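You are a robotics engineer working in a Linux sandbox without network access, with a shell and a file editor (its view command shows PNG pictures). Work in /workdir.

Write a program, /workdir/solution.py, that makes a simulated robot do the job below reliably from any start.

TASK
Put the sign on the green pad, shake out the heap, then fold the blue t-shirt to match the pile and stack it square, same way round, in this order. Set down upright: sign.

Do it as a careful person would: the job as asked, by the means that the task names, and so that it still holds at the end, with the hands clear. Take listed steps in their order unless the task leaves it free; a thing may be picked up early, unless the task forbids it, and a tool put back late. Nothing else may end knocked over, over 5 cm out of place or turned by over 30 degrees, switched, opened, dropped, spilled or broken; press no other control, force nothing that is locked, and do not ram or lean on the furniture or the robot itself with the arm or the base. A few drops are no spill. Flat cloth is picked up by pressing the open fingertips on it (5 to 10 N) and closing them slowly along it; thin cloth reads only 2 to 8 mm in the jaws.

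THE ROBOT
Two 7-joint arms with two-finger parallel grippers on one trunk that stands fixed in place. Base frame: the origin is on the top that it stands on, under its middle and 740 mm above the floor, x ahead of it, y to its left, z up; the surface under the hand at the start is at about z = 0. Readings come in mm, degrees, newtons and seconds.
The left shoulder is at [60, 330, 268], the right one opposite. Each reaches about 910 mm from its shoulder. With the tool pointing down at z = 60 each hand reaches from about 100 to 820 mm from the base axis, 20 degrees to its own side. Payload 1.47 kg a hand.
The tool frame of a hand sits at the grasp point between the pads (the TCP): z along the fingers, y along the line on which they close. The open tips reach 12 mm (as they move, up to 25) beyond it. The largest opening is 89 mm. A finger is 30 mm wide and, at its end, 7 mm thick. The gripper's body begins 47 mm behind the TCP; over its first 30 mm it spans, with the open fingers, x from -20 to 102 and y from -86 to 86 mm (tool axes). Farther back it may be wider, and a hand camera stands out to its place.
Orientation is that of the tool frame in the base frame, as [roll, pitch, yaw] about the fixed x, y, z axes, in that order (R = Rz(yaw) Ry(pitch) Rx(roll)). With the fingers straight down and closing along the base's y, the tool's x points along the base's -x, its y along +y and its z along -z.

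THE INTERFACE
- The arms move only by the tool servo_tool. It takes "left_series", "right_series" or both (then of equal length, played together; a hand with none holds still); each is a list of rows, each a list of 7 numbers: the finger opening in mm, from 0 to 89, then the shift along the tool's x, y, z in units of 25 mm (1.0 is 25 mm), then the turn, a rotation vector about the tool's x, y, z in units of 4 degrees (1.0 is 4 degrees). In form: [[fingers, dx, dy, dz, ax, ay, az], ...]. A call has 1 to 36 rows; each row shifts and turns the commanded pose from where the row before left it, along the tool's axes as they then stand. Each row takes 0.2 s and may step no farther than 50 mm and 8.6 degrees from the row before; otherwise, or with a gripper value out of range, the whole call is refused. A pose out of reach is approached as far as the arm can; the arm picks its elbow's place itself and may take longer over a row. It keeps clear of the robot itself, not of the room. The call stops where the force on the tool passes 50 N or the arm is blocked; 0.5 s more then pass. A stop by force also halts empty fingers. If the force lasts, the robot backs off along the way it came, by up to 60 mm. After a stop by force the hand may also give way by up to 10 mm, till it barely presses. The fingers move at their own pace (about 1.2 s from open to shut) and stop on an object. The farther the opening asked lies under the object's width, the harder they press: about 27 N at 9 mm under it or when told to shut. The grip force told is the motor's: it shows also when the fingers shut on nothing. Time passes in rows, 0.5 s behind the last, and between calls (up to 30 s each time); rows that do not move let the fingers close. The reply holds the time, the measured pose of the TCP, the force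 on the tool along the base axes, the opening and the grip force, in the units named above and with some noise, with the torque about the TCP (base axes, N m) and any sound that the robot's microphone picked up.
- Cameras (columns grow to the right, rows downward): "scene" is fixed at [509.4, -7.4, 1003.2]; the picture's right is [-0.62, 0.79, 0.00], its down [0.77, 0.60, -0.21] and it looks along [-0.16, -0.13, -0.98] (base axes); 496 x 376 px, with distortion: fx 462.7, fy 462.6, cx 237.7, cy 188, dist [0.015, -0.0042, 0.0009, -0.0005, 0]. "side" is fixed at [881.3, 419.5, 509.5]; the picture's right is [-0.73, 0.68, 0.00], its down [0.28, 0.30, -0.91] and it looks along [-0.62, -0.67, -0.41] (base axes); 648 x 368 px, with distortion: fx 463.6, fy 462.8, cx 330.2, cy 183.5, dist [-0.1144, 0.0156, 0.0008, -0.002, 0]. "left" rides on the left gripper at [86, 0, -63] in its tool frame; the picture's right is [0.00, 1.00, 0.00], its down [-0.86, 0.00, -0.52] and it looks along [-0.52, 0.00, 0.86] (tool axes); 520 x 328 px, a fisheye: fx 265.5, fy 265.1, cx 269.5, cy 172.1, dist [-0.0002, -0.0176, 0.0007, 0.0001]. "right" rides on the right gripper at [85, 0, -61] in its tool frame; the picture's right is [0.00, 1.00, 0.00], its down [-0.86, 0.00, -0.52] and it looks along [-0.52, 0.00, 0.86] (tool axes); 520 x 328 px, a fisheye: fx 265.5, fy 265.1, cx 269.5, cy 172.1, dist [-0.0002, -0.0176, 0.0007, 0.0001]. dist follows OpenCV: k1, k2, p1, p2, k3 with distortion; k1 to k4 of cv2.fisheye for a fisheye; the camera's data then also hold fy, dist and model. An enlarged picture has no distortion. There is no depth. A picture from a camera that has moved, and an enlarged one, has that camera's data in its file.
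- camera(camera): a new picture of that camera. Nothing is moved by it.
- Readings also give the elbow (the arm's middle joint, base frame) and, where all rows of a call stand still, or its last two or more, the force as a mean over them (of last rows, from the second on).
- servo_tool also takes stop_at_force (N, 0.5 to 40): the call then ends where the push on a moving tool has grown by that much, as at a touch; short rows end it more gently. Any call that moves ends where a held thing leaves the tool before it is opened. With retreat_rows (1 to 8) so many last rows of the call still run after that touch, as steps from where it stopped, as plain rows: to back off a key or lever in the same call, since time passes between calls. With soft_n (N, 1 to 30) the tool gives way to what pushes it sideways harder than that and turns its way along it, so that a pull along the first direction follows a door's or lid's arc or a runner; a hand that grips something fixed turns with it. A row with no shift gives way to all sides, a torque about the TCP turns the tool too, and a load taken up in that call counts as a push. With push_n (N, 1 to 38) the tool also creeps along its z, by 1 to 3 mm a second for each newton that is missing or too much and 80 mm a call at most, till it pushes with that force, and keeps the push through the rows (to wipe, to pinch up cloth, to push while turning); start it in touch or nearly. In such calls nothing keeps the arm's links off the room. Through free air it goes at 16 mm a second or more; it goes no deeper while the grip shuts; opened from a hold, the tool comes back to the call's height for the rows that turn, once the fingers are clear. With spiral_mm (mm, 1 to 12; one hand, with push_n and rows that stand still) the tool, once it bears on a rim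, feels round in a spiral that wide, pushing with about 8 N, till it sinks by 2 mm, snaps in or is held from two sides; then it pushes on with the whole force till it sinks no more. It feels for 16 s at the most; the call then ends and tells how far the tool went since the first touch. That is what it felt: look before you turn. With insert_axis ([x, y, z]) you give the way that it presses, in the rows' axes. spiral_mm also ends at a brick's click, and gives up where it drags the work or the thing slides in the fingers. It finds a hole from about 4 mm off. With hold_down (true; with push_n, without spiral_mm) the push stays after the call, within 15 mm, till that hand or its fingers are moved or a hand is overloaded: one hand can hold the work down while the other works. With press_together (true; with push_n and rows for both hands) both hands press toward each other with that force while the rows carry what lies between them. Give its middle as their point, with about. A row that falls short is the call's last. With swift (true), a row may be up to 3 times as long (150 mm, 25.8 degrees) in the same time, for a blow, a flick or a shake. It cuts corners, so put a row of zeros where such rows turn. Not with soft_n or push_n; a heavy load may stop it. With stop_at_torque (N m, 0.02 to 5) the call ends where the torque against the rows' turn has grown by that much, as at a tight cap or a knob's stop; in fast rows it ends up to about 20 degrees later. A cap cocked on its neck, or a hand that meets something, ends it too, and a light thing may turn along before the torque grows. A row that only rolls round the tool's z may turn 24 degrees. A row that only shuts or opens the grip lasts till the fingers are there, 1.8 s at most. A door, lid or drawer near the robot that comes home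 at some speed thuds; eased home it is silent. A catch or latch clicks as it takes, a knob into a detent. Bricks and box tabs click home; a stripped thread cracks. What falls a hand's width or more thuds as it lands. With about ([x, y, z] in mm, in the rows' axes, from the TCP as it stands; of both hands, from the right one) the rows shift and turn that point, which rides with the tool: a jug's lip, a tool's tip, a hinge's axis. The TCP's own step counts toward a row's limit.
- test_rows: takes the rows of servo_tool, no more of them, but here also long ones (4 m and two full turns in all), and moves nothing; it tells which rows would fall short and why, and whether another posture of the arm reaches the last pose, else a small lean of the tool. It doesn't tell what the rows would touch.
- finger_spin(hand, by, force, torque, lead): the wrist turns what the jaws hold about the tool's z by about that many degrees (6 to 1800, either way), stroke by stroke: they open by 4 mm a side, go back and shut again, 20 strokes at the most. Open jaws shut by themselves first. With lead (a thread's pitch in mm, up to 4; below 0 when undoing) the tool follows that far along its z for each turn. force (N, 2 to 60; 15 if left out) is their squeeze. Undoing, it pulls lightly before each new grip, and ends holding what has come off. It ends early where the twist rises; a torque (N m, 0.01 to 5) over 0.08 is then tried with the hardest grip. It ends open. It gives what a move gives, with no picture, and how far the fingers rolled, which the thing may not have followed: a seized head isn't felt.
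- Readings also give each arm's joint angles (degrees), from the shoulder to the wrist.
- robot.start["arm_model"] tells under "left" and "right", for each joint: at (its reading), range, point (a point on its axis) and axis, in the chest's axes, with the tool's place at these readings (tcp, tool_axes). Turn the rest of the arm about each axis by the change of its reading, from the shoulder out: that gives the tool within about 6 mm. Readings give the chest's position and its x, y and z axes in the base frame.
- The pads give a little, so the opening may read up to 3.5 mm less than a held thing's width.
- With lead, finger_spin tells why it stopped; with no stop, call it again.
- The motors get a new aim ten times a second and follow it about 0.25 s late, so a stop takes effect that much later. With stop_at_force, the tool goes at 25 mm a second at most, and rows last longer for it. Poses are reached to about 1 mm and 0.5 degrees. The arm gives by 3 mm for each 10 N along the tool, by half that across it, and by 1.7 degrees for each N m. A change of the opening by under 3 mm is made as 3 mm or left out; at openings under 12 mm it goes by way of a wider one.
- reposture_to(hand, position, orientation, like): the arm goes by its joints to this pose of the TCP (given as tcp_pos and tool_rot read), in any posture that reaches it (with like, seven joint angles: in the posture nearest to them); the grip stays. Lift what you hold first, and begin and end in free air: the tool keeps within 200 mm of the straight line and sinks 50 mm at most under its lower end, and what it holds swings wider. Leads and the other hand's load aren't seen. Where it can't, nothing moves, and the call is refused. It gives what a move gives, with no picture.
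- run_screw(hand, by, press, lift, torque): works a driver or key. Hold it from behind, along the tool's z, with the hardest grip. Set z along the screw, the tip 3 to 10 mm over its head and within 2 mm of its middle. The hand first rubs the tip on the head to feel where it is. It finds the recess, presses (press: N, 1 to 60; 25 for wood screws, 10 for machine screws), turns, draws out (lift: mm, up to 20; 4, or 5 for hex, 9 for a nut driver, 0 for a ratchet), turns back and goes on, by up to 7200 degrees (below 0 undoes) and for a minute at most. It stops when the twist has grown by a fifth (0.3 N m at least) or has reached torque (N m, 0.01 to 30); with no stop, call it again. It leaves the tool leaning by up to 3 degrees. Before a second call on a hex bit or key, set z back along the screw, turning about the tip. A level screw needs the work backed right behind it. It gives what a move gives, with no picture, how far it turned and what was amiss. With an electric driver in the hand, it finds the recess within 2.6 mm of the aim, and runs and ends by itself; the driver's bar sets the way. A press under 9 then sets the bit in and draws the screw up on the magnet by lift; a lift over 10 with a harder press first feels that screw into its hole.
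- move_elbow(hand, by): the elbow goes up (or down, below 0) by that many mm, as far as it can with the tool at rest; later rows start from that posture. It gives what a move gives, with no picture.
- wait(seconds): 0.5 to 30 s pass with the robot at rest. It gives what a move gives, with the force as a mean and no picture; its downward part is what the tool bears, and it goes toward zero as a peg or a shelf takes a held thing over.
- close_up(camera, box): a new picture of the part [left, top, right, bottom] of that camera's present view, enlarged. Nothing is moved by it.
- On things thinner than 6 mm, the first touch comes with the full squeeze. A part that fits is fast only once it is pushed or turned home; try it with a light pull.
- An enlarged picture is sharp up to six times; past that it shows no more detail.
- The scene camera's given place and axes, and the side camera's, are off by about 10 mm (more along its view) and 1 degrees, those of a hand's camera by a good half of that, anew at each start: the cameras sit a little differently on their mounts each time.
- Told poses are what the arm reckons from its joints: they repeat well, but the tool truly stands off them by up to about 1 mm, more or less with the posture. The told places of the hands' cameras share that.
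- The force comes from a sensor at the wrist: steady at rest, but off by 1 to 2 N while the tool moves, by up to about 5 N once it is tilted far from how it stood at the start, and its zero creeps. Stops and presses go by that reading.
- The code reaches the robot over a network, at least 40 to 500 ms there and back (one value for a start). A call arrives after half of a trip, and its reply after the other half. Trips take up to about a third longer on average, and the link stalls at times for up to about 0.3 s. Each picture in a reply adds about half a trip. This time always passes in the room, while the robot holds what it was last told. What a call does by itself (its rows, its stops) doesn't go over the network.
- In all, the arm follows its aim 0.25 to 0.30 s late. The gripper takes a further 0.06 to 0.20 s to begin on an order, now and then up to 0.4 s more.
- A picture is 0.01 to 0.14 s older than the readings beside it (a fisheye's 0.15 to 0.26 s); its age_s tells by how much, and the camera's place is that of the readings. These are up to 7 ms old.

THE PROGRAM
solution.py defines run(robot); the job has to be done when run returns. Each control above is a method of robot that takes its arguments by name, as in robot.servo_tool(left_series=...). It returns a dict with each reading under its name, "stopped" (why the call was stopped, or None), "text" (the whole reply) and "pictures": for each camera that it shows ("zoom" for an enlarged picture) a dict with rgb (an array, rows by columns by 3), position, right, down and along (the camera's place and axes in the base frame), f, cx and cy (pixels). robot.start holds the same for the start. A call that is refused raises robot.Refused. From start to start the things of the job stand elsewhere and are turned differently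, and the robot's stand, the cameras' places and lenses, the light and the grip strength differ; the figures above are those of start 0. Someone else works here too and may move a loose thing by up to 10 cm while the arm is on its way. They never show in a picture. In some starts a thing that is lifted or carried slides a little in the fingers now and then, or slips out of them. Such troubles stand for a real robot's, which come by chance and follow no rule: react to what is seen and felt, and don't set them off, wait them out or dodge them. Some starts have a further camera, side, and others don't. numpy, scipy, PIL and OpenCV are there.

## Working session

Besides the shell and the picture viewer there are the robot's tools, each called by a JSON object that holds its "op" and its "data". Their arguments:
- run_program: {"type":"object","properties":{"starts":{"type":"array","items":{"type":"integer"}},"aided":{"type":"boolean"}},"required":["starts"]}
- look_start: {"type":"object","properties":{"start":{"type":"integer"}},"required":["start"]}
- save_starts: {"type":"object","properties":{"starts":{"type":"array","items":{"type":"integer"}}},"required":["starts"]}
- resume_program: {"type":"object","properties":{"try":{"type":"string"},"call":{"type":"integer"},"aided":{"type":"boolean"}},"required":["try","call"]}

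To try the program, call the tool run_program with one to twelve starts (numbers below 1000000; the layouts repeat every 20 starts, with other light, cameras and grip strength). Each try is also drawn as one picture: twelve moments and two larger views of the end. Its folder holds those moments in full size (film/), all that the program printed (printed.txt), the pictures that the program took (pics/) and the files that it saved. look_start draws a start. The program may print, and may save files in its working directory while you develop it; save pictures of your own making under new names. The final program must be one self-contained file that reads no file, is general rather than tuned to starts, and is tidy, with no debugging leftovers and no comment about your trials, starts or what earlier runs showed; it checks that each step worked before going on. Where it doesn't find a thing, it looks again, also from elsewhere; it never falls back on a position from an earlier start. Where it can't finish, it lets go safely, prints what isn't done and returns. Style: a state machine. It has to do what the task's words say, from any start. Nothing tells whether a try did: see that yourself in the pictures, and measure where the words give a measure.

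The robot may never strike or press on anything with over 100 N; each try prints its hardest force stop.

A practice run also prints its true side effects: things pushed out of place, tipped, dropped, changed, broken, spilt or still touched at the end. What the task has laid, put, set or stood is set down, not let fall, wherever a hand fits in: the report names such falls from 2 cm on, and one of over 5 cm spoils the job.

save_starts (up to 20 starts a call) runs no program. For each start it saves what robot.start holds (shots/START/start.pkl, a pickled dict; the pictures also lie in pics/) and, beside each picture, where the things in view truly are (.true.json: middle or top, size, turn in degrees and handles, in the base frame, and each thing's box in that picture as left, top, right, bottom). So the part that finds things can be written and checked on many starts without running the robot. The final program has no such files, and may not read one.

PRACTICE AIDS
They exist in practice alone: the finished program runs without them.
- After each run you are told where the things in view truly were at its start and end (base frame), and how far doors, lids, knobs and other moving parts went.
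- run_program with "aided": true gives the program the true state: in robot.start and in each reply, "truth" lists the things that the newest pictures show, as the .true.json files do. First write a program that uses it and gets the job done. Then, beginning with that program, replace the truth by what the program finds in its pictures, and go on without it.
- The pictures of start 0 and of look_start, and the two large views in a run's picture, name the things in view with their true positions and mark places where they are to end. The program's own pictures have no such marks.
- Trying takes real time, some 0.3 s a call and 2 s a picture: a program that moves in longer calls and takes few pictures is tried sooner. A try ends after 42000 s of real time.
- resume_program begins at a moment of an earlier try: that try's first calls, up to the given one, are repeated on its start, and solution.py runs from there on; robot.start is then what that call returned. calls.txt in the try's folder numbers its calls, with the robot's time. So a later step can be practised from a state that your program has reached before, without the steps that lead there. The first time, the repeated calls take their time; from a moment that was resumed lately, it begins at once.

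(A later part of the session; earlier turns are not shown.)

```bash
cd /workdir; sed -n 1,420p src/job.py
```

```text
# The job.
SIGN, SHAKE, FOLD, STACK = STEPS = ("put the sign on the pad", "shake out the heap", "fold the t-shirt",
                                    "stack it on the pile")
MOST_VISITS = 12  # of any one state
LAST_START = 900.0  # seconds after which the t-shirt is not begun anew
GRASP_HEIGHT = 15.0  # of the fingertips on the sign
LANE = 420.0  # the x at which the t-shirt is drawn out
SEAM = 198.0  # from the t-shirt's middle to the end of a shoulder
WIDTH = 264.0  # of the strip with both sides folded in; it widens a little when it is carried
# The collar's way over the fold: run and height as shares of the half's length, and share of the hands' slack.
FOLD_ARC = ((-0.1, 0.95, 1), (0.35, 0.72, 1), (0.72, 0.38, 0.8), (0.93, 0.12, 0.1), (1, 0, 0))
# Views of the pile's print for the left and the right hand: place, twist, and where it shows in the picture.
CALIBRATION_VIEWS = (
    (((-100, 430, 330), 20, (0.5, -0.1)), ((-20, 0, 440), 50, (0.4, -0.1))),
    (((-40, 450, 470), -20, (0.7, -0.2)), ((-100, -170, 240), 20, (-0.5, -0.2))),
    (((-40, 430, 400), -45, (0.0, 0.0)), ((-20, 0, 160), 0, (0.0, -0.2))),
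    (((40, 340, 240), -60, (0.5, -0.2)), ((-30, -40, 260), -55, (-0.4, 0.0))),
    (((20, 420, 270), -115, (-0.4, -0.1)), ((0, 20, 330), -100, (0.5, -0.2))),
)


class Slipped(Exception):
    """The cloth has left a hand or is not where it should be, or a hand was stopped while it carried it."""


def pair(middle, z, span, twists, direction=90.0, tilt=0.0):
    """Poses of both hands, a span apart; the left one lies in the given direction from the right one."""
    level_span, rise = span / 2 * toward(tilt)
    return {h: reach(h, middle + SIDE[h] * level_span * toward(direction), z - SIDE[h] * rise, twist)
            for h, twist in zip(HANDS, twists)}


def within_reach(hand, xy):
    return xy is not None and 178 < gap(xy, SHOULDER[hand]) < 720


def shake(poses):
    """Legs that jerk the hands down and up twice."""
    return [{"rows": 1}] + [{**{h: p - [0, 0, drop, 0, 0, 0] for h, p in poses.items()}, "step": 140}
                            for drop in (130, 0, 130, 0)] + [{"rows": 2}]


def on_table(hand, xy, twist, surface=0.0):
    return reach(hand, xy, surface + 4, twist, limits=(100, 635))


def scooping(hand, xy, twist, lean, jaw):
    """A pose at the edge of several layers that leans so that the outer finger runs along the table."""
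    return on_table(hand, xy, twist, jaw / 2 * toward(np.linalg.norm(lean))[1]) + [0, 0, 0, 0, *lean]


class Job:
    """Each state is a method that returns the next state."""

    def __init__(self, robot):
        self.arms = Arms(robot)
        self.eyes = Eyes(self.arms)
        self.visits = collections.Counter()
        self.done = set()
        self.pile = self.pad = self.sign = self.far_edge = None
        self.cloth = self.lie = self.packet = None
        self.pile_top = 40.0
        self.rope_twist = -80.0

    # Finding things

    def survey(self):
        """Finds the pile, calibrates both cameras on its print and measures the table."""
        n = wrap(self.visits["survey"] - 1, 3)
        cameras = self.eyes.look_from({"left": reach("left", (340 + 50 * n, 200 - 70 * n), 560, 0, 25),
                                       "right": reach("right", (340 + 50 * n, -380 + 70 * n), 560, 0, 25)})
        if not self.find_pile(cameras):
            return self.survey
        spot = orange_spot(cameras[1], np.append(self.pile.centre, self.pile_top), 130)
        if spot is None:
            return self.survey
        shots = list(zip(HANDS, cameras))
        for views in CALIBRATION_VIEWS:
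            poses = {h: self.eyes.aimed(h, spot + offset, twist, spot, aside)
                     for h, (offset, twist, aside) in zip(HANDS, views)}
            shots += zip(HANDS, self.eyes.look_from(poses))
        spot = self.eyes.calibrate(shots, spot)
        if spot is None:
            return self.survey
        self.pile_top = spot[2]
        cameras = self.eyes.look_from({"left": self.eyes.over("left", (420, 200)),
                                       "right": self.eyes.over("right", self.pile.place((40, 0)), 430)})
        if not self.find_pile(cameras[1:]):
            return self.survey
        table = blobs(morph(TopView(cameras, 0).bare, cv2.MORPH_OPEN, 10), 0)[0]
        self.far_edge = np.percentile([GRID[table[:, k], k, 0].max() for k in np.flatnonzero(table.sum(0) > 200)], 20)
        say("far edge", self.far_edge)  # dev
        return self.fetch_sign

    def find_pile(self, cameras):
        """The green pad, and the pile: the blue rectangle next to it."""
        pads = [Box.around(m) for m in blobs(TopView(cameras, PAD_TOP).green, 2500)]
        blue = morph(TopView(cameras, self.pile_top - 6).blue, cv2.MORPH_OPEN, 12)
        piles = [(Box.around(m), m) for m in blobs(blue, 6e4)]
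        pairs = [(pad, pile) for pad in pads for pile, mask in piles
                 if pad.size[0] < 200 and area(mask) > 0.8 * pile.size.prod() and gap(pad.centre, pile.centre) < 350]
        if pairs:
            self.pad, self.pile = min(pairs, key=lambda both: gap(both[0].centre, both[1].centre))
            say("pad", self.pad.centre.round(), self.pad.size.round(), round(self.pad.heading, 1), "pile", self.pile.centre.round(), self.pile.size.round(), round(self.pile.heading, 1))  # dev
        return bool(pairs)

    def look_at_pile(self):
        above = self.eyes.over("right", self.pile.place((40, 0)), 430)
        return self.find_pile(self.eyes.look_from({"right": above, "grip": {"right": OPEN}}))

    def find_sign(self, cameras, base=0.0):
        """The sign's footprint: where it shows both at the level of its foot and at that of its top."""
        low, high = (morph(TopView(cameras, base + z).red, cv2.MORPH_CLOSE, 6) for z in (2, SIGN_SIZE[2] - 2))
        masks = blobs(ndimage.binary_fill_holes(low) & ndimage.binary_fill_holes(high), 600)
        boxes = [box for box in map(Box.around, masks) if box.size[0] < 130]
        say("sign", [(b.centre.round(), b.size.round(), round(b.heading, 1)) for b in boxes])  # dev
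        return min(boxes, key=lambda box: np.abs(box.size - SIGN_SIZE[:2]).sum(), default=None)

    def look_at_sign(self, xy, direction):
        above = reach("right", xy, 160, 80 + wrap(direction - 80, 180))
        self.arms.go({"right": above, "grip": {"right": 70}, "step": 110}, {"rows": 3})
        self.sign = self.find_sign([self.eyes.look("right")], PAD_TOP * (gap(xy, self.pad.centre) < 60))

    # The sign

    def fetch_sign(self):
        arms, n = self.arms, wrap(self.visits["fetch_sign"] - 1, 3)
        before = self.sign or self.find_sign(self.look_down({"right": (520, -180 + 140 * n)}, 520))
        if before is None:
            return self.fetch_sign
        self.look_at_sign(before.centre, before.heading)
        if self.sign is None or gap(self.sign.centre, before.centre) > 25:
            return self.fetch_sign
        xy, twist = self.sign.centre, arms.aim["right"][3] + wrap(self.sign.heading - arms.aim["right"][3], 180)
        opening = SIGN_SIZE[1] + (12 if sample(self.pile.region(65), xy)[0] else 44)
        arms.go({"right": reach("right", xy, 56, twist), "grip": {"right": opening}, "step": 50}, {"rows": 1})
        if arms.go({"right": reach("right", xy, GRASP_HEIGHT, twist)}, step=6, stop_at_force=6):
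            arms.go({"grip": {"right": SIGN_SIZE[1] - 7}})
            if self.holds_sign():
                return self.place_sign
        return self.leave_sign(opening)

    def holds_sign(self):
        return self.arms.last["right_grasp_force"] > 5 and abs(self.arms.width("right") - SIGN_SIZE[1] + 1) < 5

    def place_sign(self):
        """Carries the sign low, clear of the pile, and lowers it till the pad bears it."""
        arms = self.arms
        away = toward(self.pad.heading + 90)
        away *= np.sign(away @ (self.pad.centre - self.pile.centre))
        goal, now = self.pad.centre + 6 * away, arms.aim["right"]
        twist, z = now[3] + wrap(self.pad.heading - now[3], 180), GRASP_HEIGHT + PAD_TOP + 19
        lane = self.pad.place((np.clip(self.pad.local(now)[0], -130, 130), 0)) + 20 * away
        path = [{"right": reach("right", xy, z, twist)} for xy in (lane, goal + 14 * away, goal)]
        if arms.go({"right": arms.at_height("right", z), "step": 10}, *path, step=25) and self.holds_sign():
            arms.go({"right": arms.at_height("right", z - 26)}, step=2, stop_at_force=2.5)
        return self.leave_sign(SIGN_SIZE[1] + 9)

    def leave_sign(self, opening):
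        arms = self.arms
        self.sign = Box(arms.aim["right"][:2], SIGN_SIZE[:2], arms.aim["right"][3])
        arms.go({"grip": {"right": opening}, "rows": 4}, {"right": arms.at_height("right", 75), "step": 25})
        return self.check_sign

    def check_sign(self):
        """The sign has to stand upright and wholly on the pad."""
        self.done.discard(SIGN)
        self.look_at_sign(self.sign.centre, self.sign.heading)
        self.look_at_pile()
        if self.sign is None or abs(self.sign.size[1] - SIGN_SIZE[1]) > 8 or \
                (np.abs(self.pad.local(self.sign.centre)) > (PAD_SIZE - SIGN_SIZE[:2]) / 2).any():
            return self.fetch_sign
        self.done.add(SIGN)
        return self.finish if STACK in self.done else self.study

    # Handling cloth

    def holds(self, *hands):
        return all(self.arms.grip[h] == 0 and self.arms.width(h) > 1 for h in hands)

    def pinch(self, poses, jaw=50.0, clear=100.0, push=6, closing=(1, 1, 0.5, 0)):
        """Presses the open fingertips on the cloth and shuts them along it. If a hand gets none, they let go."""
        arms = self.arms
        high = {h: reach(h, p, p[2] + clear, p[3]) for h, p in poses.items()}
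        arms.go({**high, "grip": dict.fromkeys(poses, jaw), "step": 100}, {"rows": 1}, {**poses, "step": 40})
        if all(gap(arms.aim[h], p) < 10 and arms.aim[h][2] < p[2] + 40 for h, p in poses.items()):
            if not arms.go(*[{"grip": dict.fromkeys(poses, jaw * share)} for share in closing], push_n=push):
                arms.go({"grip": dict.fromkeys(poses, 0)})
            if self.holds(*poses):
                return True
        self.let_go(*poses, opening=jaw)
        return False

    def let_go(self, *hands, opening=36, sweep=None):
        """Opens and rises; a sweep, which is a change of pose, first lays the pinched-up edge flat."""
        arms = self.arms
        legs = [] if sweep is None else [{**{h: arms.aim[h] + sweep * share for h in hands}, "step": 22}
                                         for share in ([0.1, 0.1, 1, 0, 0.3, 0.3], 1)]
        ends = legs[-1] if legs else arms.aim
        arms.go({"grip": dict.fromkeys(hands, opening), "rows": 3}, *legs,
                {h: reach(h, ends[h], ends[h][2] + 90, ends[h][3]) for h in hands})

    def carry(self, *legs, **options):
        held = [h for h in HANDS if self.holds(h)]
        if not (self.arms.go(*legs, **options) or "stop_at_force" in options) or not self.holds(*held):
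            raise Slipped

    def span(self):
        return np.linalg.norm(self.arms.aim["left"][:3] - self.arms.aim["right"][:3])

    def between_hands(self):
        return (self.arms.aim["left"][:2] + self.arms.aim["right"][:2]) / 2

    def stretch(self, most):
        """Draws the hands apart till the cloth between them is taut; returns their distance."""
        aim = self.arms.aim
        apart = np.append(unit(aim["left"][:3] - aim["right"][:3]) * most / 2, [0, 0, 0])
        self.carry({h: aim[h] + SIDE[h] * apart for h in HANDS}, step=4.5, stop_at_force=3)
        say("span", round(self.span()))  # dev
        return self.span() - 4

    def beside_pile(self, span):
        """The y of the hands' middle at which cloth of that span is laid clear of the pile and the sign."""
        return self.pile.centre[1] + self.pile.size[1] / 2 + 65 + span / 2

    # Seeing cloth

    def look_down(self, places, z):
        cameras = self.eyes.look_from({h: self.eyes.over(h, xy, z) for h, xy in places.items()})
        for h in places:
            self.arms.unwind(h)
        return cameras

    def find_cloth(self, cameras, z):
        view = TopView(cameras, z)
        table = GRID[..., 0] < self.far_edge
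        view.bare &= table
        masks = blobs(view.blue & table & ~self.pile.region(25), 5000)
        self.view = view  # dev
        return Cloth(view, masks[0]) if masks else None

    def see_cloth(self, places, z=520.0, height=4.0):
        """Looks down on the given places, and from beside them if no cloth shows."""
        for shift in ((0, 0), (-80, 60), (70, -60)):
            self.cloth = self.find_cloth(self.look_down({h: np.add(xy, shift) for h, xy in places.items()}, z), height)
            if self.cloth:
                return self.cloth
        raise Slipped

    def see_lie(self, places, z=520.0, possible=lambda lie: True):
        self.lie = Lie.find(self.see_cloth(places, z), possible)
        picture(self, self.view)  # dev
        return self.lie

    def see_packet(self, direction):
        self.packet = Packet(self.see_cloth({"left": (340, 260), "right": (340, -40)}, height=10), direction)
        self.lie = None; picture(self, self.view); packet = self.packet  # dev
        say("packet", packet.centre.round(), packet.size.round(), round(packet.heading, 1), round(packet.excess), "spot", None if self.cloth.spot is None else (packet.local(self.cloth.spot) - [packet.size[0] / 2, 0]).round())  # dev
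        return self.packet

    def on_shoulder(self, lateral):
        """A place just inside the shoulder's edge as it really lies, that far from the t-shirt's middle."""
        lie = self.lie.at_shoulders()
        up = toward(lie.turn + 90)
        edge = self.cloth.edge(lie.place((lateral, np.interp(abs(lateral), *SHOULDER_LINE.T))), up, 70)
        return None if edge is None else edge - 24 * up

    def hem_corner(self, side):
        points = GRID[self.cloth.mask]
        return points[np.argmax(points @ toward(self.lie.turn - 90 + 45 * side))]

    def on_hem(self, side, distance):
        """A place just inside the hem, that far from one of its corners."""
        up = toward(self.lie.turn + 90)
        edge = self.cloth.edge(self.hem_corner(side) - side * distance * toward(self.lie.turn), -up, 70)
        return None if edge is None else edge + 18 * up

    def line_grabs(self, **places):
        """Poses at the ends of a line along the t-shirt, with the fingers shutting across it."""
        if not all(within_reach(h, xy) for h, xy in places.items()):
            return None
        turn = self.lie.turn
        return {h: on_table(h, xy, twist_for(h, xy, turn) if h == "right" else turn - 90) for h, xy in places.items()}

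    # Shaking out

    def study(self):
        """Looks at the loose t-shirt and chooses the next step."""
        self.done -= {SHAKE, FOLD, STACK}
        if self.arms.last["time"] > LAST_START:
            return self.finish
        lie = self.see_lie({"left": (400, 260), "right": (400, -40)})
        if lie:
            if abs(lie.turn) < 20 and lie.shows((0, 0), 130) > 0.6 and lie.covered(110, -45, -560) > 0.97:
                return self.turn_over if lie.face_up else self.take_side
            if -20 < lie.turn < 75 and lie.shows((-SEAM, -60), 70) > 0.6:
                return self.take_side
        return self.take_tip

    def take_tip(self):
        """Takes the wearer's left sleeve by its end, or else what sticks out most."""
        if self.visits["take_tip"] > 1: flag(self)  # dev
        lie, tips = self.lie, self.cloth.tips()
        if lie:
            ends = [SLEEVE_END * [side, 1] for side in ((1, -1) if lie.face_up else (-1, 1))]
            tips = [self.cloth.corner(lie.place(end), unit(lie.place(end) - lie.place(SPOT)))
                    for end in ends if lie.shows(end, 60) > 0.7] + tips
        return self.hang_by(*next((tip for tip in tips if within_reach("left", tip[0])), tips[0]))

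    def hang_by(self, xy, inward, surface=0.0):
        out = radial("left", xy)
        twist = out + wrap(heading(inward) - out)
        twist, self.rope_twist = (twist, -80) if abs(twist - out) < 132 else (out + wrap(twist - out, 180), 100)
        say("tip", xy.round(), round(heading(inward)), "twist", round(twist), self.rope_twist)  # dev
        self.arms.go({"right": pose((300, min(xy[1] - 300, -420)), 420, -20), "step": 110})
        return self.draw_out if self.pinch({"left": on_table("left", xy, twist, surface)}, clear=180) else self.recover

    def draw_out(self):
        """Lets the t-shirt hang from one hand, shakes it and draws it out on the table like a rope."""
        arms = self.arms
        hand = "left" if self.holds("left") else "right"
        other, side = OTHER[hand], SIDE[hand]
        twist = self.rope_twist if hand == "left" else np.clip(arms.aim[hand][3], -100, 100)
        top = {hand: reach(hand, (LANE, 60 * side), 1020, twist - 50 * side)}
        self.carry({hand: arms.at_height(hand, max(arms.aim[hand][2], 250)), "step": 80},
                   {**top, other: pose((330, -400 * side), 420, -10 * side), "step": 100}, *shake(top))
        first, last = (-180, 460) if hand == "left" else (300, -220)
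        self.carry({hand: reach(hand, (LANE, first), 800, twist - 50 * side)},
                   {hand: reach(hand, (LANE, first + 50 * side), 690, twist - 50 * side)},
                   {hand: reach(hand, (LANE, last), 350, twist)}, step=80)
        return self.take_end

    def take_end(self):
        """The free hand takes the end that hung lowest: the corner across from the one that is held."""
        holder = "left" if self.holds("left") else "right"
        hand, held = OTHER[holder], self.arms.aim[holder]
        cloth = self.see_cloth({hand: (LANE, held[1] - SIDE[holder] * 440)}, 440)
        self.lie = None; picture(self, self.view)  # dev
        xy, inward = cloth.grab(max(cloth.outline, key=lambda p: gap(p, held) * (SIDE[holder] * (held[1] - p[1]) > 0)))
        say("end", xy.round(), round(heading(inward)))  # dev
        if self.pinch({hand: on_table(hand, xy, twist_for(hand, xy, heading(inward)))}):
            return self.spread
        return self.take_end if self.visits["take_end"] % 3 else self.draw_out

    def spread(self):
        """Shakes the t-shirt between both hands, first aslant so that no sleeve stays draped over it,
        and lays it away from the robot. A short span shows that the hands hold the wrong parts."""
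        arms = self.arms
        twists, span = [arms.aim[h][3] for h in HANDS], self.span() + 50
        aslant = pair(vec(430, 110), 650, span, twists, tilt=60)
        aslant["left"][4:] += 45 * toward(-80)
        self.carry({h: arms.at_height(h, max(arms.aim[h][2], 250)) for h in HANDS}, aslant,
                   *shake({"right": aslant["right"]}), pair(vec(450, 110), 680, span + 10, twists), step=110)
        span = self.stretch(170)
        if span < 722 and self.visits["spread"] % 2:
            self.let_go("right")
            return self.draw_out
        y, far = span / 2 - 255, self.far_edge - 40
        self.carry(*shake(pair(vec(450, 110), 680, span, twists)),
                   pair(vec(205, y), 540, span - 10, twists), pair(vec(200, y), 480, span - 10, twists),
                   pair(vec(300, y), 405, span - 10, twists), pair(vec(far - 5, y), 120, span - 25, twists),
                   {**pair(vec(far, y), 25, span - 35, twists), "step": 45}, step=70)
        self.let_go("left")
        return self.take_shoulder

    def take_shoulder(self):
        """The left hand takes the shoulder on the side whose hem corner the right hand holds."""
        held = self.arms.aim["right"]
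        lie = self.see_lie({"left": (330, 130)}, 480, lambda lie: gap(lie.place(HEM_CORNER * [-1, 1]), held) < 220)
        grabs = lie and lie.shows((-SEAM, -60), 70) > 0.6 and self.line_grabs(left=self.on_shoulder(-SEAM))
        if not grabs:
            self.let_go("right")
            return self.study
        return self.lay_flat if self.pinch(grabs) else self.take_shoulder

    def take_side(self):
        """Takes a shoulder and the hem corner below it. The near pair keeps the same face up, the far pair turns it."""
        lie = self.lie
        for side in (1, -1) if lie.turn < 20 and not lie.face_up else (-1, 1):
            grabs = self.line_grabs(left=self.on_shoulder(side * SEAM))
            corner = self.hem_corner(side)
            xy, inward = self.cloth.grab(corner)
            if grabs and within_reach("right", xy) and gap(corner, lie.place(HEM_CORNER * [side, 1])) < 140:
                grabs["right"] = on_table("right", xy, twist_for("right", xy, heading(inward)))
                return self.lay_flat if self.pinch(grabs) else self.study
        return self.take_tip

    def lay_flat(self):
        """Shakes the t-shirt by one side and draws it over the table's far edge toward the robot."""
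        arms = self.arms
        twists = (-90, np.clip(arms.aim["right"][3] - self.lie.turn, -60, 90))

        def at(x, y, z, span, tilt=7):
            return pair(vec(x, y), z, span, twists, 88.5, tilt)
        self.carry({h: arms.at_height(h, 200) for h in HANDS}, at(480, 70, 680, self.span() + 30), step=90)
        span = self.stretch(110)
        x, y = self.far_edge + 55, self.beside_pile(span)
        self.carry(*shake(at(480, 70, 680, span)), at(x, y, 610, span), at(x, y, 130, span),
                   {**at(x - 175, y, 70, span, 0), "step": 50}, {**at(215, y, 20, span - 5, 0), "step": 50}, step=80)
        self.let_go(*HANDS)
        return self.study

    # Folding

    def turn_over(self):
        """Lifts the far fold line and lays the t-shirt face down with that side folded over."""
        self.done.add(SHAKE)
        grabs = self.line_grabs(left=self.on_shoulder(V["line"][0]), right=self.on_hem(1, V["line"][1]))
        say("grabs", grabs and {h: (g[:2].round(), self.lie.local(g).round(), round(g[3])) for h, g in grabs.items()})  # dev
        if grabs is None:
            return self.take_side
        if not self.pinch(grabs, 40):
            return self.study
        start, span = self.between_hands(), self.span()
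        twists = [self.arms.aim[h][3] - self.lie.turn for h in HANDS]
        far, y = self.far_edge + 55, self.beside_pile(span)

        def at(x, z, extra=25):
```

```bash
cd /workdir; sed -n 420,660p src/job.py
```

```text
        def at(x, z, extra=25):
            return pair(vec(x, y), z, span + extra, twists)
        self.carry(pair(start - [10, 0], 70, span + 10, twists), at(start[0] - 20, 330), at(560, 640),
                   *shake(at(560, 640)), at(far, 580), at(far, 140), {**at(far - 175, 80), "step": 50},
                   {**at(300, 40), "step": 50}, {**at(self.far_edge - V["back"], 16, 8), "step": 35}, step=80)
        self.let_go(*HANDS)
        return self.fold_side

    def near_crease(self):
        """The folded edge that faces the robot: its distance from the middle at the shoulder and at the hem."""
        lie = self.lie
        edges = [self.cloth.edge(lie.place((-WIDTH / 2, y)), -toward(lie.turn), 100) for y in np.linspace(-90, -630, 13)]
        edges = np.array([lie.local(edge) for edge in edges if edge is not None])
        say("near", edges[:, :1].T.round().tolist() if len(edges) else None)  # dev
        return np.polyval(np.polyfit(edges[:, 1], -edges[:, 0], 1), [-60, -LENGTH]) if len(edges) > 10 else np.zeros(2)

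    def fold_side(self):
        """Takes the far sleeve and hem corner and folds that side over."""
        lie = self.see_lie({"left": (380, 260), "right": (380, -40)}, possible=lambda lie: abs(lie.turn) < 15)
        if not lie or lie.face_up:
            return self.study
        near = self.near_crease()
        if (np.abs(near - WIDTH / 2) > (20, 34)).any():
            return self.study
        far = WIDTH - near
        far[0] = np.clip(far[0], WIDTH / 2 - 10, WIDTH / 2 + 12)
        ends = lie.place(np.column_stack([far, [-60, -LENGTH]]))
        turn = heading(ends[0] - ends[1]) - 90
        across = toward(turn)
        lateral = min(310, lie.local((self.far_edge - 32, lie.place(SLEEVE_END)[1]))[0])
        corner = self.cloth.edge(self.hem_corner(1) + 20 * toward(turn + 90), across)
        places = {"left": self.on_shoulder(lateral), "right": None if corner is None else corner - 20 * across}
        if not all(within_reach(h, places[h]) for h in HANDS):
            return self.study
        say("grabs", {h: (g.round(), lie.local(g).round()) for h, g in places.items()}, near.round(), far.round())  # dev
        twists = {h: turn - 90 * SIDE[h] for h in HANDS}
        if not self.pinch({h: on_table(h, places[h], twists[h]) for h in HANDS}, 40):
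            return self.fold_side
        start = {h: self.arms.aim[h][:2] for h in HANDS}
        gathered, height = dict(zip(HANDS, V["take"])), dict(zip(HANDS, V["h0"]))

        def at(h, angle):
            c, s = toward(angle)
            flap = (start[h] - ends[0]) @ across
            arm = flap - gathered[h] * angle / 180
            return reach(h, start[h] + (arm * c - flap) * across, height[h] * angle / 180 + 4 + 0.8 * arm * s, twists[h])
        self.carry(*[{h: at(h, angle) for h in HANDS} for angle in range(30, 181, 30)], step=35)
        self.let_go(*HANDS, sweep=vec(*(-55 * across), -6, 0, 0, 0))
        return self.pull_strip

    def strip_corners(self, below, end, inside):
        """Places at the corners of one end of the strip (end 1 is that of the collar), a little inside its edge.
        The hand whose arm is nearer to that end takes the near corner."""
        strip, places = self.packet, {}
        along = end * toward(strip.heading)
        for h in HANDS:
            outward = toward(strip.heading + 90) * SIDE[h] * end
            side = self.cloth.edge(strip.below_collar(below) + WIDTH / 2 * outward, outward)
            edge = None if side is None else self.cloth.edge(side - V["corner"] * outward + 35 * along, along)
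            places[h] = None if edge is None else edge - inside * along
        say("corners", [None if p is None else strip.local(p).round().tolist() for p in places.values()])  # dev
        return places if all(within_reach(h, places[h]) for h in HANDS) else None

    def pull_strip(self):
        """Draws the hem onto the pile, which brings the shoulders within reach of both hands."""
        strip = self.see_packet(90.0)
        places = strip.measures((LENGTH, WIDTH), (35, 20), 25) and self.strip_corners(strip.size[0] - 35, -1, 12)
        if not places:
            return self.study
        up, twists = toward(strip.heading), (strip.heading - 100, strip.heading - 90)
        if not self.pinch({h: on_table(h, places[h], twist, 4) for h, twist in zip(HANDS, twists)}, 40):
            return self.pull_strip
        start, span, top = self.between_hands(), self.span(), self.pile_top + 9
        pull = strip.below_collar(0)[1] - V["collar"]

        def at(share, z):
            return pair(start + share * vec(V["skew"], -pull), z, span + 4, twists, strip.heading - 90)
        self.carry(at(0, 60), at(0.15, top + 60), at(0.8, top + 60), at(0.9, top + V["h1"]), step=35)
        self.let_go(*HANDS, opening=V["open1"], sweep=vec(*(-V["sweep1"] * up), 0, 0, 0, 0))
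        return self.fold_collar

    def see_hem(self, expected, direction):
        """The middle of the hem, seen past the half of the strip that hangs from the hands."""
        cloth = self.find_cloth([self.eyes.look(h) for h in HANDS], 6)
        if cloth is None:
            raise Slipped
        self.cloth = cloth; picture(self, self.view)  # dev
        frame = Box(expected, (0, 0), direction)

        def edge(starts, turn, within):
            found = [cloth.edge(frame.place(start), toward(direction + turn), within) for start in starts]
            return np.median([frame.local(p) for p in found if p is not None] or starts, 0)
        hem = edge([(0, aside) for aside in range(-90, 91, 30)], 180, 110)[0]
        sides = [edge([(hem + k, side * WIDTH / 2) for k in (25, 45, 65, 85)], side * 90, 50)[1] for side in (1, -1)]
        say("hem", round(hem), np.round(sides), frame.place((hem, np.mean(sides))).round())  # dev
        return frame.place((hem, np.mean(sides)))

    def fold_collar(self):
        """Lifts the shoulders, which draws the hem back off the pile, and folds the collar half over the hem half."""
        strip, jaw = self.see_packet(90.0), V["jaw2"]
        places = abs(strip.size[1] - WIDTH) < 24 and self.strip_corners(70, 1, jaw / 2 - V["out2"])
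        if not places:
            return self.study
        up, twist = toward(strip.heading), strip.heading - 90
        if not self.pinch({h: scooping(h, places[h], twist, -V["scoop2"] * up, jaw) for h in HANDS}, jaw, push=7,
                          closing=(1, 1, 1, 0.66, 0.33, 0)):
            return self.fold_collar
        start, span = self.between_hands(), self.span()
        along, aside = strip.local(start)
        flap = V["length"] - (strip.size[0] / 2 - along + jaw / 2) - 18
        farthest = start + up * (V["lift"][0] - start[1]) / up[1]

        def at(middle, z, slack=0.0):
            return pair(middle, z, span + 4 - slack, (twist, twist), strip.heading + 90)
        self.carry(at(start + 10 * up, 80), at(farthest, V["lift"][1]), {"rows": 1},
                   at(farthest - 35 * up, flap + 45), {"rows": 2}, step=40)
        hem = self.see_hem(farthest - 365 * up, strip.heading)
        crease = hem + turned((LENGTH - 11 - V["length"], aside), strip.heading)
        peek(self)  # dev
        path = [at(crease - flap * c * up, V["h2"] + flap * s, V["slack"] * share) for c, s, share in FOLD_ARC]
        self.carry(*path[:3], step=35); peek(self); path = path[3:]  # dev
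        self.carry(*path, step=35)
        peek(self)  # dev
        self.let_go(*HANDS, opening=V["open2"], sweep=vec(*(-V["sweep2"] * up), V["h3"] - V["h2"], 0, *(-V["lean2"] * up)))
        return self.stack

    # Stacking

    def stack(self):
        """Takes the packet by both side edges, turns it and lays it on the pile, the fold first."""
        arms, packet = self.arms, self.see_packet(-90.0)
        peek(self)  # dev
        if not (packet.measures(self.pile.size + (6, -12), V["tolerance"], 35) and packet.shows_print()):
            return self.take_back
        self.done.add(FOLD)
        self.look_at_pile()
        arms.unwind("right")
        pile, top, depth, twist = self.pile, self.pile_top + 9, V["depth"], packet.heading + 180
        outward = {h: SIDE[h] * toward(packet.heading - 90) for h in HANDS}
        places = {h: packet.below_collar(depth) + (packet.size[1] / 2 - V["bite"]) * outward[h] for h in HANDS}
        if not self.pinch({h: scooping(h, places[h], twist, -V["scoop"] * outward[h], V["jaw"]) for h in HANDS},
                          V["jaw"], push=8, closing=(1, 1, 1, 0.75, 0.5, 0.5, 0.25, 0.25, 0)):
            return self.stack
        start, span = self.between_hands(), self.span()
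        turn, hanging = wrap(pile.heading + 180 - packet.heading), packet.size[0] - depth
        far, aside = packet.size[0] / 2 - 4, packet.local(start)[1]

        def at(middle, z, share, inward, pitch=0.0):
            direction = packet.heading - 90 + share * turn
            return {h: leaning(h, middle + SIDE[h] * span / 2 * toward(direction), z, twist + share * turn,
                               pitch * toward(direction + 90) - SIDE[h] * inward * toward(direction)) for h in HANDS}

        def over_pile(along, z, inward, pitch=0.0):
            return at(pile.place((along, -aside)), top + z, 1, inward, pitch)
        self.carry(at(start, 70, 0, 12), at(start - 90 * toward(packet.heading), top + hanging + 60, 0, 15), step=40)
        peek(self)  # dev
        touch, end = far - V["touch"] - V["R"], depth - far - V["R"]
        self.carry(at(pile.place((0, 190)), top + hanging + 70, 0.6, 20), over_pile(touch - 40, hanging + 60, 45),
                   {**over_pile(touch, hanging + 25, 45), "step": 20}, {"rows": 2})
        peek(self)  # dev
        path = [over_pile(end + along, z, V["lean"], pitch) for along, z, pitch in V["path"]]
        self.carry(over_pile(touch, hanging - 20, 45), path[0], *[{**leg, "step": 20} for leg in path[1:]], step=35)
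        peek(self)  # dev
        self.carry(over_pile(end + V["R"], V["h4"], V["lean"], V["pitch"]), step=8)
        peek(self)  # dev
        out = {h: vec(*(SIDE[h] * V["out"] * toward(pile.heading + 90)), 4, 0, 0, 0) for h in HANDS}
        arms.go({"grip": {h: V["open"][0] * arms.width(h) + V["open"][1] for h in HANDS}, "rows": 3}, {**{h: arms.aim[h] + out[h] for h in HANDS}, "step": 12},
                {h: arms.aim[h] + out[h] * 1.3 + [0, 0, 80, 0, 0, 0] for h in HANDS})
        return self.check_stack

    def check_stack(self):
        """The pile with the t-shirt on it has to show the pile's outline, with the print where it belongs."""
        pile = self.pile
        above = self.eyes.over("right", pile.place((-40, 0)), 500)
        self.arms.go({"left": reach("left", (330, -100), 300, -120)},
                     {"left": pose((330, 200), 400, -20), "grip": {"right": OPEN}}, step=100)
        view = TopView(self.eyes.look_from({"right": above}), self.pile_top + 22)
        masks = [m for m in blobs(morph(view.blue, cv2.MORPH_OPEN, 4), 6e4) if sample(m, pile.centre)[0]]
        if not masks:
            return self.check_stack
        self.cloth = Cloth(view, masks[0])
        packet = self.packet = Packet(self.cloth, pile.heading + 180)
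        offsets = np.abs(pile.local(packet.centre)) + np.abs(packet.size - pile.size) / 2
        say("stack", self.pile.local(packet.centre).round(), packet.size.round(), round(wrap(packet.heading - self.pile.heading - 180), 1), round(packet.excess), "spot", None if self.cloth.spot is None else (packet.local(self.cloth.spot) - [packet.size[0] / 2, 0]).round(), offsets.round())  # dev
        peek(self)  # dev
        if not (packet.measures(pile.size - (0, 4), 18, 15) and packet.shows_print() and offsets.max() < 20):
            return self.take_back
        self.done |= {FOLD, STACK}
        return self.check_sign

    def take_back(self):
        """Takes a packet that is not neat by the wearer's left shoulder, to shake it out again."""
        self.done -= {FOLD, STACK}
        if self.arms.last["time"] > LAST_START:
            return self.finish
        packet = self.packet
        xy, inward = self.cloth.corner(packet.below_collar(40, 10 - WIDTH / 2), toward(packet.heading - 45))
        return self.hang_by(xy, inward, (self.pile_top + 9) * (gap(packet.centre, self.pile.centre) < 120))

    # Trouble, and the end

    def recover(self):
        """After a slip or a miss: one hand starts again with what it still holds, or the t-shirt is sought anew."""
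        held = [h for h in HANDS if self.holds(h)]
        self.let_go(*[h for h in HANDS if h not in held[:1]])
        if held:
            return self.draw_out
        if self.packet and not self.find_cloth(self.look_down({"left": (400, 260), "right": (400, -40)}, 520), 4):
            return self.check_stack
        return self.study

    def finish(self):
        """Lays down what a hand still holds, raises the hands and tells what is not done."""
        arms = self.arms
        with contextlib.suppress(arms.robot.Refused):
            held = [h for h in HANDS if self.holds(h)]
            if held:
                arms.go({h: reach(h, (LANE, 100 + 200 * SIDE[h]), 40, arms.aim[h][3]) for h in held})
                self.let_go(*held)
            arms.go({h: arms.at_height(h, max(arms.aim[h][2], 300)) for h in HANDS})
        left = [step for step in STEPS if step not in self.done]
        print("Not done: " + "; ".join(left) if left else "All done.")


def run(robot):
    job = Job(robot)
    state = job.survey
    while state:
        job.visits[state.__name__] += 1
        if job.visits[state.__name__] > MOST_VISITS:
            state = job.finish
        try:
            state = state()
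        except (Slipped, robot.Refused):
            state = job.recover if SIGN in job.done else job.finish
```

```bash
cd /workdir; cat src/base.py; cat src/dev.py
```

```text
"""Puts the sign on its pad, shakes out the heaped t-shirt, folds it like the pile and stacks it there."""
import collections
import contextlib
import math

import cv2
import numpy as np
from scipy import ndimage, optimize, signal, spatial
from scipy.spatial.transform import Rotation

# The robot. Lengths are in mm and angles in degrees, in the base frame.
HANDS = ("left", "right")
SIDE = {"left": 1.0, "right": -1.0}
OTHER = {"left": "right", "right": "left"}
SHOULDER = {"left": np.array([60.0, 330.0, 268.0]), "right": np.array([60.0, -330.0, 268.0])}
DOWN = np.diag([-1.0, 1.0, -1.0])
OPEN = 89.0
TIP = 25.0
WRIST = (272.0, 76.0)


def vec(*values):
    return np.array(values, float)


def unit(v):
    v = np.asarray(v, float)
    return v / max(np.linalg.norm(v), 1e-9)


def gap(a, b):
    return math.hypot(a[0] - b[0], a[1] - b[1])


def heading(v):
    return math.degrees(math.atan2(v[1], v[0]))


def toward(degrees):
    return vec(math.cos(math.radians(degrees)), math.sin(math.radians(degrees)))


def wrap(degrees, period=360.0):
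    return (degrees + period / 2) % period - period / 2


def turned(points, degrees):
    c, s = toward(degrees)
    return np.asarray(points, float) @ np.array([[c, s], [-s, c]])


def pose(xy, z, twist, lean=(0.0, 0.0)):
    """Place of the shut fingertips, heading of the hand's camera side, and lean of the fingers from plumb."""
    return vec(xy[0], xy[1], z, twist, lean[0], lean[1])


def tool_axes(p):
    swing = Rotation.from_rotvec([p[5], -p[4], 0], degrees=True)
    return (swing * Rotation.from_euler("z", p[3] - 180, degrees=True)).as_matrix() @ DOWN


def radial(hand, xy):
    return heading(np.asarray(xy[:2]) - SHOULDER[hand][:2])


def wrist_reach(hand, xy, z, lean):
    c, s = toward(lean)
    return math.hypot(max(gap(xy, SHOULDER[hand]) - WRIST[0] * s - WRIST[1] * c, 0),
                      z + WRIST[0] * c - WRIST[1] * s - SHOULDER[hand][2])


def reach(hand, xy, z, twist=None, lean=0.0, limits=(140.0, 615.0)):
    """A pose that leans to or from the shoulder no more than the arm's length asks for."""
    out = radial(hand, xy)
    leans = sorted(lean + np.arange(-30.0, 121.0 - lean, 2.0), key=lambda a: abs(a - lean))
    lengths = np.array([wrist_reach(hand, xy, z, a) for a in leans])
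    lean = leans[np.argmin(np.abs(lengths - np.clip(lengths, *limits)))]
    return pose(xy, z, out if twist is None else twist, toward(out) * lean)


def leaning(hand, xy, z, twist, lean):
    """A pose with a given lean, and as much more away from the shoulder as the arm's length asks for."""
    for more in range(0, 60, 2):
        p = pose(xy, z, twist, lean + more * toward(radial(hand, xy)))
        fingers = tool_axes(p)[:, 2]
        wrist = p[:3] - WRIST[0] * fingers - SHOULDER[hand]
        if math.hypot(wrist @ fingers, np.linalg.norm(np.cross(wrist, fingers)) - WRIST[1]) < 615:
            break
    return p


def twist_for(hand, xy, closing):
    """The twist that shuts the fingers along a heading, with the camera facing away from the shoulder."""
    out = radial(hand, xy)
    return out + wrap(closing + 90 - out, 180)


class Arms:
    """Turns paths of poses into rows and remembers where each hand was sent."""

    def __init__(self, robot):
        self.robot = robot
        self.last = robot.start
        self.grip = {h: OPEN for h in HANDS}
        self.aim = {}
        for h in HANDS:
            twist = radial(h, robot.start[h + "_tcp_pos"]) + SIDE[h] * robot.start[h + "_joint angles"][6]
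            self.aim[h] = self.measured(h, twist)

    def axes(self, hand):
        return Rotation.from_euler("xyz", self.last[hand + "_tool_rot"], degrees=True).as_matrix()

    def measured(self, hand, twist):
        r = self.axes(hand)
        lean = unit(r[:2, 2]) * math.degrees(math.acos(np.clip(-r[2, 2], -1, 1)))
        x = Rotation.from_rotvec([-lean[1], lean[0], 0], degrees=True).apply(r[:, 0])
        tip = np.array(self.last[hand + "_tcp_pos"]) + TIP * r[:, 2]
        return pose(tip, tip[2], twist + wrap(heading(x) - twist), lean)

    def width(self, hand):
        return self.last[hand + "_gripper_width"]

    def unwind(self, hand):
        """Brings an elbow that has swung aside back over its arm; the hand ends where it is."""
        aim, r = self.aim[hand], tool_axes(self.aim[hand])
        out = -SIDE[hand] * radial(hand, aim)
        if abs(self.last[hand + "_joint angles"][0] - out - 20) > 35:
            with contextlib.suppress(self.robot.Refused):
                self.last = self.robot.reposture_to(
                    hand=hand, position=(aim[:3] - TIP * r[:, 2]).tolist(),
                    orientation=Rotation.from_matrix(r).as_euler("xyz", degrees=True).tolist(),
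                    like=vec(out + 15, -35, -8, 100, -8, 95, SIDE[hand] * aim[3] + out).tolist())
            say("   unwind", hand, self.last["text"][:80].replace("\n", " "), np.round(self.last[hand + "_joint angles"]).tolist())  # dev

    def at_height(self, hand, z):
        return reach(hand, self.aim[hand], z, self.aim[hand][3])

    def tracks(self, legs, step):
        """A leg is {hand: pose, "grip": {hand: opening}, "step": mm a row, "rows": least number of rows}."""
        hands = [h for h in HANDS if any(h in leg or h in leg.get("grip", ()) for leg in legs)]
        now = {h: np.append(self.aim[h], self.grip[h]) for h in hands}
        out = {h: [] for h in hands}
        for leg in legs:
            goal = {h: np.append(leg.get(h, now[h][:6]), leg.get("grip", {}).get(h, now[h][6])) for h in hands}
            pace, n = leg.get("step", step), leg.get("rows", 1)
            for h in hands:
                goal[h][2] = max(goal[h][2], 0.0)
                way = [tool_axes(now[h] + (goal[h] - now[h]) * k / 8) for k in range(9)]
                spin = 8 * max(Rotation.from_matrix(r.T @ s).magnitude() for r, s in zip(way, way[1:]))
                n = max(n, math.ceil(np.linalg.norm(goal[h][:3] - now[h][:3]) / pace),
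                        math.ceil(math.degrees(spin) / (8.0 if pace <= 45 else min(pace / 4, 23.0))))
            for h in hands:
                out[h] += [np.append((now[h] + (goal[h] - now[h]) * k / n)[:6], goal[h][6]) for k in range(1, n + 1)]
            now = goal
        return out

    def rows(self, hand, track):
        out, r = [], tool_axes(self.aim[hand])
        p = self.aim[hand][:3] - TIP * r[:, 2]
        for row in track:
            s = tool_axes(row)
            q = row[:3] - TIP * s[:, 2]
            out.append([float(row[6]), *(r.T @ (q - p) / 25).tolist(),
                        *(Rotation.from_matrix(r.T @ s).as_rotvec(degrees=True) / 4).tolist()])
            p, r = q, s
        return out

    def go(self, *legs, step=45.0, **options):
        """Plays the legs and tells whether they ran to their end."""
        if max(leg.get("step", step) for leg in legs) > 45:
            options["swift"] = True
        tracks = self.tracks(legs, step)
        for k in range(0, len(next(iter(tracks.values()))), 36):
            part = {h: t[k:k + 36] for h, t in tracks.items()}
            self.last = self.robot.servo_tool(**{h + "_series": self.rows(h, t) for h, t in part.items()}, **options)
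            plain = not self.last["stopped"] and "push_n" not in options and "out of reach" not in self.last["text"]
            for h, t in part.items():
                real = self.measured(h, t[-1][3])
                miss = np.abs(real - t[-1][:6])
                self.aim[h] = t[-1][:6] if plain and miss[:3].max() < 6 and miss[3:].max() < 2 else real
                self.grip[h] = t[-1][6]
            log(self, "go", list(part))  # dev
            if self.last["stopped"]:
                return False
        return True


class Camera:
    """A picture and its lens; fix is a small turn (degrees) and shift of the camera along its own axes."""

    def __init__(self, picture, fix=np.zeros(6)):
        self.picture = picture
        self.rgb = np.asarray(picture["rgb"])
        axes = np.array([picture["right"], picture["down"], picture["along"]], float)
        self.pos = np.array(picture["position"], float) + fix[3:] @ axes
        self.axes = Rotation.from_rotvec(fix[:3], degrees=True).as_matrix() @ axes
        self.f = vec(picture["f"], picture.get("fy", picture["f"]))
        self.c = vec(picture["cx"], picture["cy"])
        self.dist = np.array(picture.get("dist", np.zeros(5)), float)
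        self.fisheye = picture.get("model") == "fisheye"

    def project(self, points):
        q = (np.asarray(points, float) - self.pos) @ self.axes.T
        k = self.dist
        if self.fisheye:
            r = np.hypot(q[..., 0], q[..., 1]) + 1e-9
            t = np.minimum(np.arctan2(r, q[..., 2]), 1.6)
            s = t * np.polyval([k[3], k[2], k[1], k[0], 1], t * t) / r
            x, y = q[..., 0] * s, q[..., 1] * s
        else:
            u, v = (q[..., i] / np.maximum(q[..., 2], 1e-3) for i in (0, 1))
            r2 = np.minimum(u * u + v * v, 1.6)
            g = np.polyval([k[4], k[1], k[0], 1], r2)
            x = u * g + 2 * k[2] * u * v + k[3] * (r2 + 2 * u * u)
            y = v * g + k[2] * (r2 + 2 * v * v) + 2 * k[3] * u * v
        return np.stack([x, y], -1) * self.f + self.c


import pickle, os, sys, re, json, time
T0 = time.time()
START = int(re.search(r"start(\d+)", os.getcwd()).group(1)) if "start" in os.getcwd() else 0
MOCK = os.getcwd().startswith("/tmp")
class Rec:
    """records every call for development"""
    def __init__(self, robot, limit=1e9):
        self._r = robot; self.start = robot.start; self.Refused = robot.Refused; self.log = []; self.limit = limit; self.full = False
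        self._save("start", {}, robot.start)
    def _save(self, name, kw, r):
        self.log.append((name, kw, {k: ({c: {a: b for a, b in p.items() if a != "rgb"} for c, p in v.items()} if k == "pictures" else v) for k, v in r.items()}, time.time() - T0))
        pickle.dump(self.log, open("rec.pkl", "wb"))
        for c, p in r.get("pictures", {}).items():
            os.makedirs("raw", exist_ok=True)
            pickle.dump(p, open(f"raw/{len(self.log)-1:03d}_{c}.pkl", "wb"))
        for t in r.get("truth", None) or []:
            if name == "camera" and t.get("name", "").startswith("blue"):
                say(f"   #{len(self.log)-1} truth", np.array(t["own_corners"]).astype(int).tolist(), "neck", np.array(t["neck"]).astype(int).tolist(), "top", t["top_z"], "open", t["lies_open"])
                if self.full: say("     ", {k: v for k, v in t.items() if k not in ("own_corners", "neck", "box")})
    def __getattr__(self, name):
        if name.startswith("__"): raise AttributeError(name)
        def f(**kw):
            if time.time() - T0 > self.limit or os.path.exists("/workdir/STOP") or (not MOCK and len(os.listdir("/workdir/flags")) >= BATCH): raise TimeoutError
            r = getattr(self._r, name)(**kw); self._save(name, kw, r); return r
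        return f
LOGF = open("log.txt", "w")
def say(*x):
    print(*x, file=LOGF, flush=True)
def log(a, tag, hands=HANDS):
    r = a.last
    say(f" #{len(a.robot.log)-1} {sys._getframe(2).f_code.co_name} real {time.time()-T0:.0f} t={r.get('time')}", (r.get('stopped') or '')[:70], *[l[:230] for l in r["text"].split("\n") if "reach" in l or "sound" in l],
        *[f"| {h[0]} {a.measured(h, a.aim[h][3]).round().astype(int).tolist()} F{r.get(h+'_force')} w{r.get(h+'_gripper_width')}" for h in hands])
def keep(job, name):
    os.makedirs("states", exist_ok=True)
    d = {k: v for k, v in job.__dict__.items() if k not in ("arms", "eyes", "cameras", "view")}
    plain = lambda v: ("Box", v.centre, v.size, v.heading) if isinstance(v, Box) else v
    pickle.dump(dict(job={k: plain(v) for k, v in d.items() if not isinstance(v, (Lie, Cloth, Packet)) and not callable(v)}, aim=job.arms.aim, grip=job.arms.grip, fix=job.eyes.fix, table=job.eyes.table, mount=job.eyes.mount),
                open(f"states/{len(job.arms.robot.log)-1:03d}_{name}.pkl", "wb"))
def restore(robot, path):
    s = pickle.load(open(path, "rb"))
    job = Job.__new__(Job); job.arms = Arms(robot); job.eyes = Eyes.__new__(Eyes); job.eyes.arms = job.arms
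    job.__dict__.update({k: Box(*v[1:]) if isinstance(v, tuple) and v and isinstance(v[0], str) and v[0] == "Box" else v for k, v in s["job"].items()})
    job.cloth = job.lie = job.packet = None
    job.arms.aim, job.arms.grip = s["aim"], s["grip"]
    job.eyes.fix, job.eyes.table, job.eyes.mount = s["fix"], s["table"], s["mount"]
    return job
def drive(job, state, stop=()):
    while state and state.__name__ not in stop:
        name = state.__name__
        job.visits[name] += 1
        say("==", name, job.visits[name]); keep(job, name)
        job.arms.robot.full = name == "check_stack"
        if job.visits[name] > MOST_VISITS: state = job.finish
        try: state = state()
        except (Slipped, job.arms.robot.Refused) as e:
            say("SLIPPED", repr(e)[:200]); state = job.recover if SIGN in job.done else job.finish
def guarded(f):
    def run(robot):
        try: f(robot)
        except TimeoutError: say("TIMEOUT"); print("timeout")
        except Exception as e:
            import traceback; say(traceback.format_exc()); print("EXC", repr(e)[:100])
            if MOCK: raise
        flag(None)
    return run
BATCH = 6
def flag(job):
    if not MOCK: open(f"/workdir/flags/{START}", "w").close()
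def peek(job):
    r = job.arms.robot
    try: r.camera(camera="side")
    except r.Refused: r.camera(camera="scene")
def picture(job, view):
    n = len(job.arms.robot.log) - 1; c, l = job.cloth, job.lie
    if c: say(f"   #{n} cloth area {area(c.mask):.0f} ink {area(c.ink):.0f}", *([f"lie {l.origin.round()} turn {wrap(l.turn):.1f} score {l.score:.0f} stray {l.stray:.0f} up {l.face_up} neck {l.shows((0, 0), 130):.2f} hem {l.shows((0, -LENGTH), 200):.2f} seam {l.shows((-198, -60), 70):.2f} cov {l.covered(130, -45, -620):.3f}"] if l else []))
    u, w, br = np.moveaxis(view.tone + vec(-.6, -.19, 5.0), -1, 0); r = br - (u + w) / 3
    im = np.ascontiguousarray(np.clip(np.exp(np.stack([r + u, r + w, r], -1)) - 4, 0, 255).astype(np.uint8))
    P = lambda p: tuple(np.rint(cell(p)[::-1]).astype(int).tolist())
    if c:
        for p, f in zip(c.outline, c.free): cv2.circle(im, P(p), 0, (255, 255, 255) if f else (255, 0, 255), -1)
    if l:
        for p, m in zip(l.place(MODEL), l.met): cv2.circle(im, P(p), 1, (0, 255, 0) if m else (0, 0, 255), -1)
    os.makedirs("seen", exist_ok=True); cv2.imwrite(f"seen/{n:03d}.png", im[40:380, 210:660][::-1, ::-1])
```

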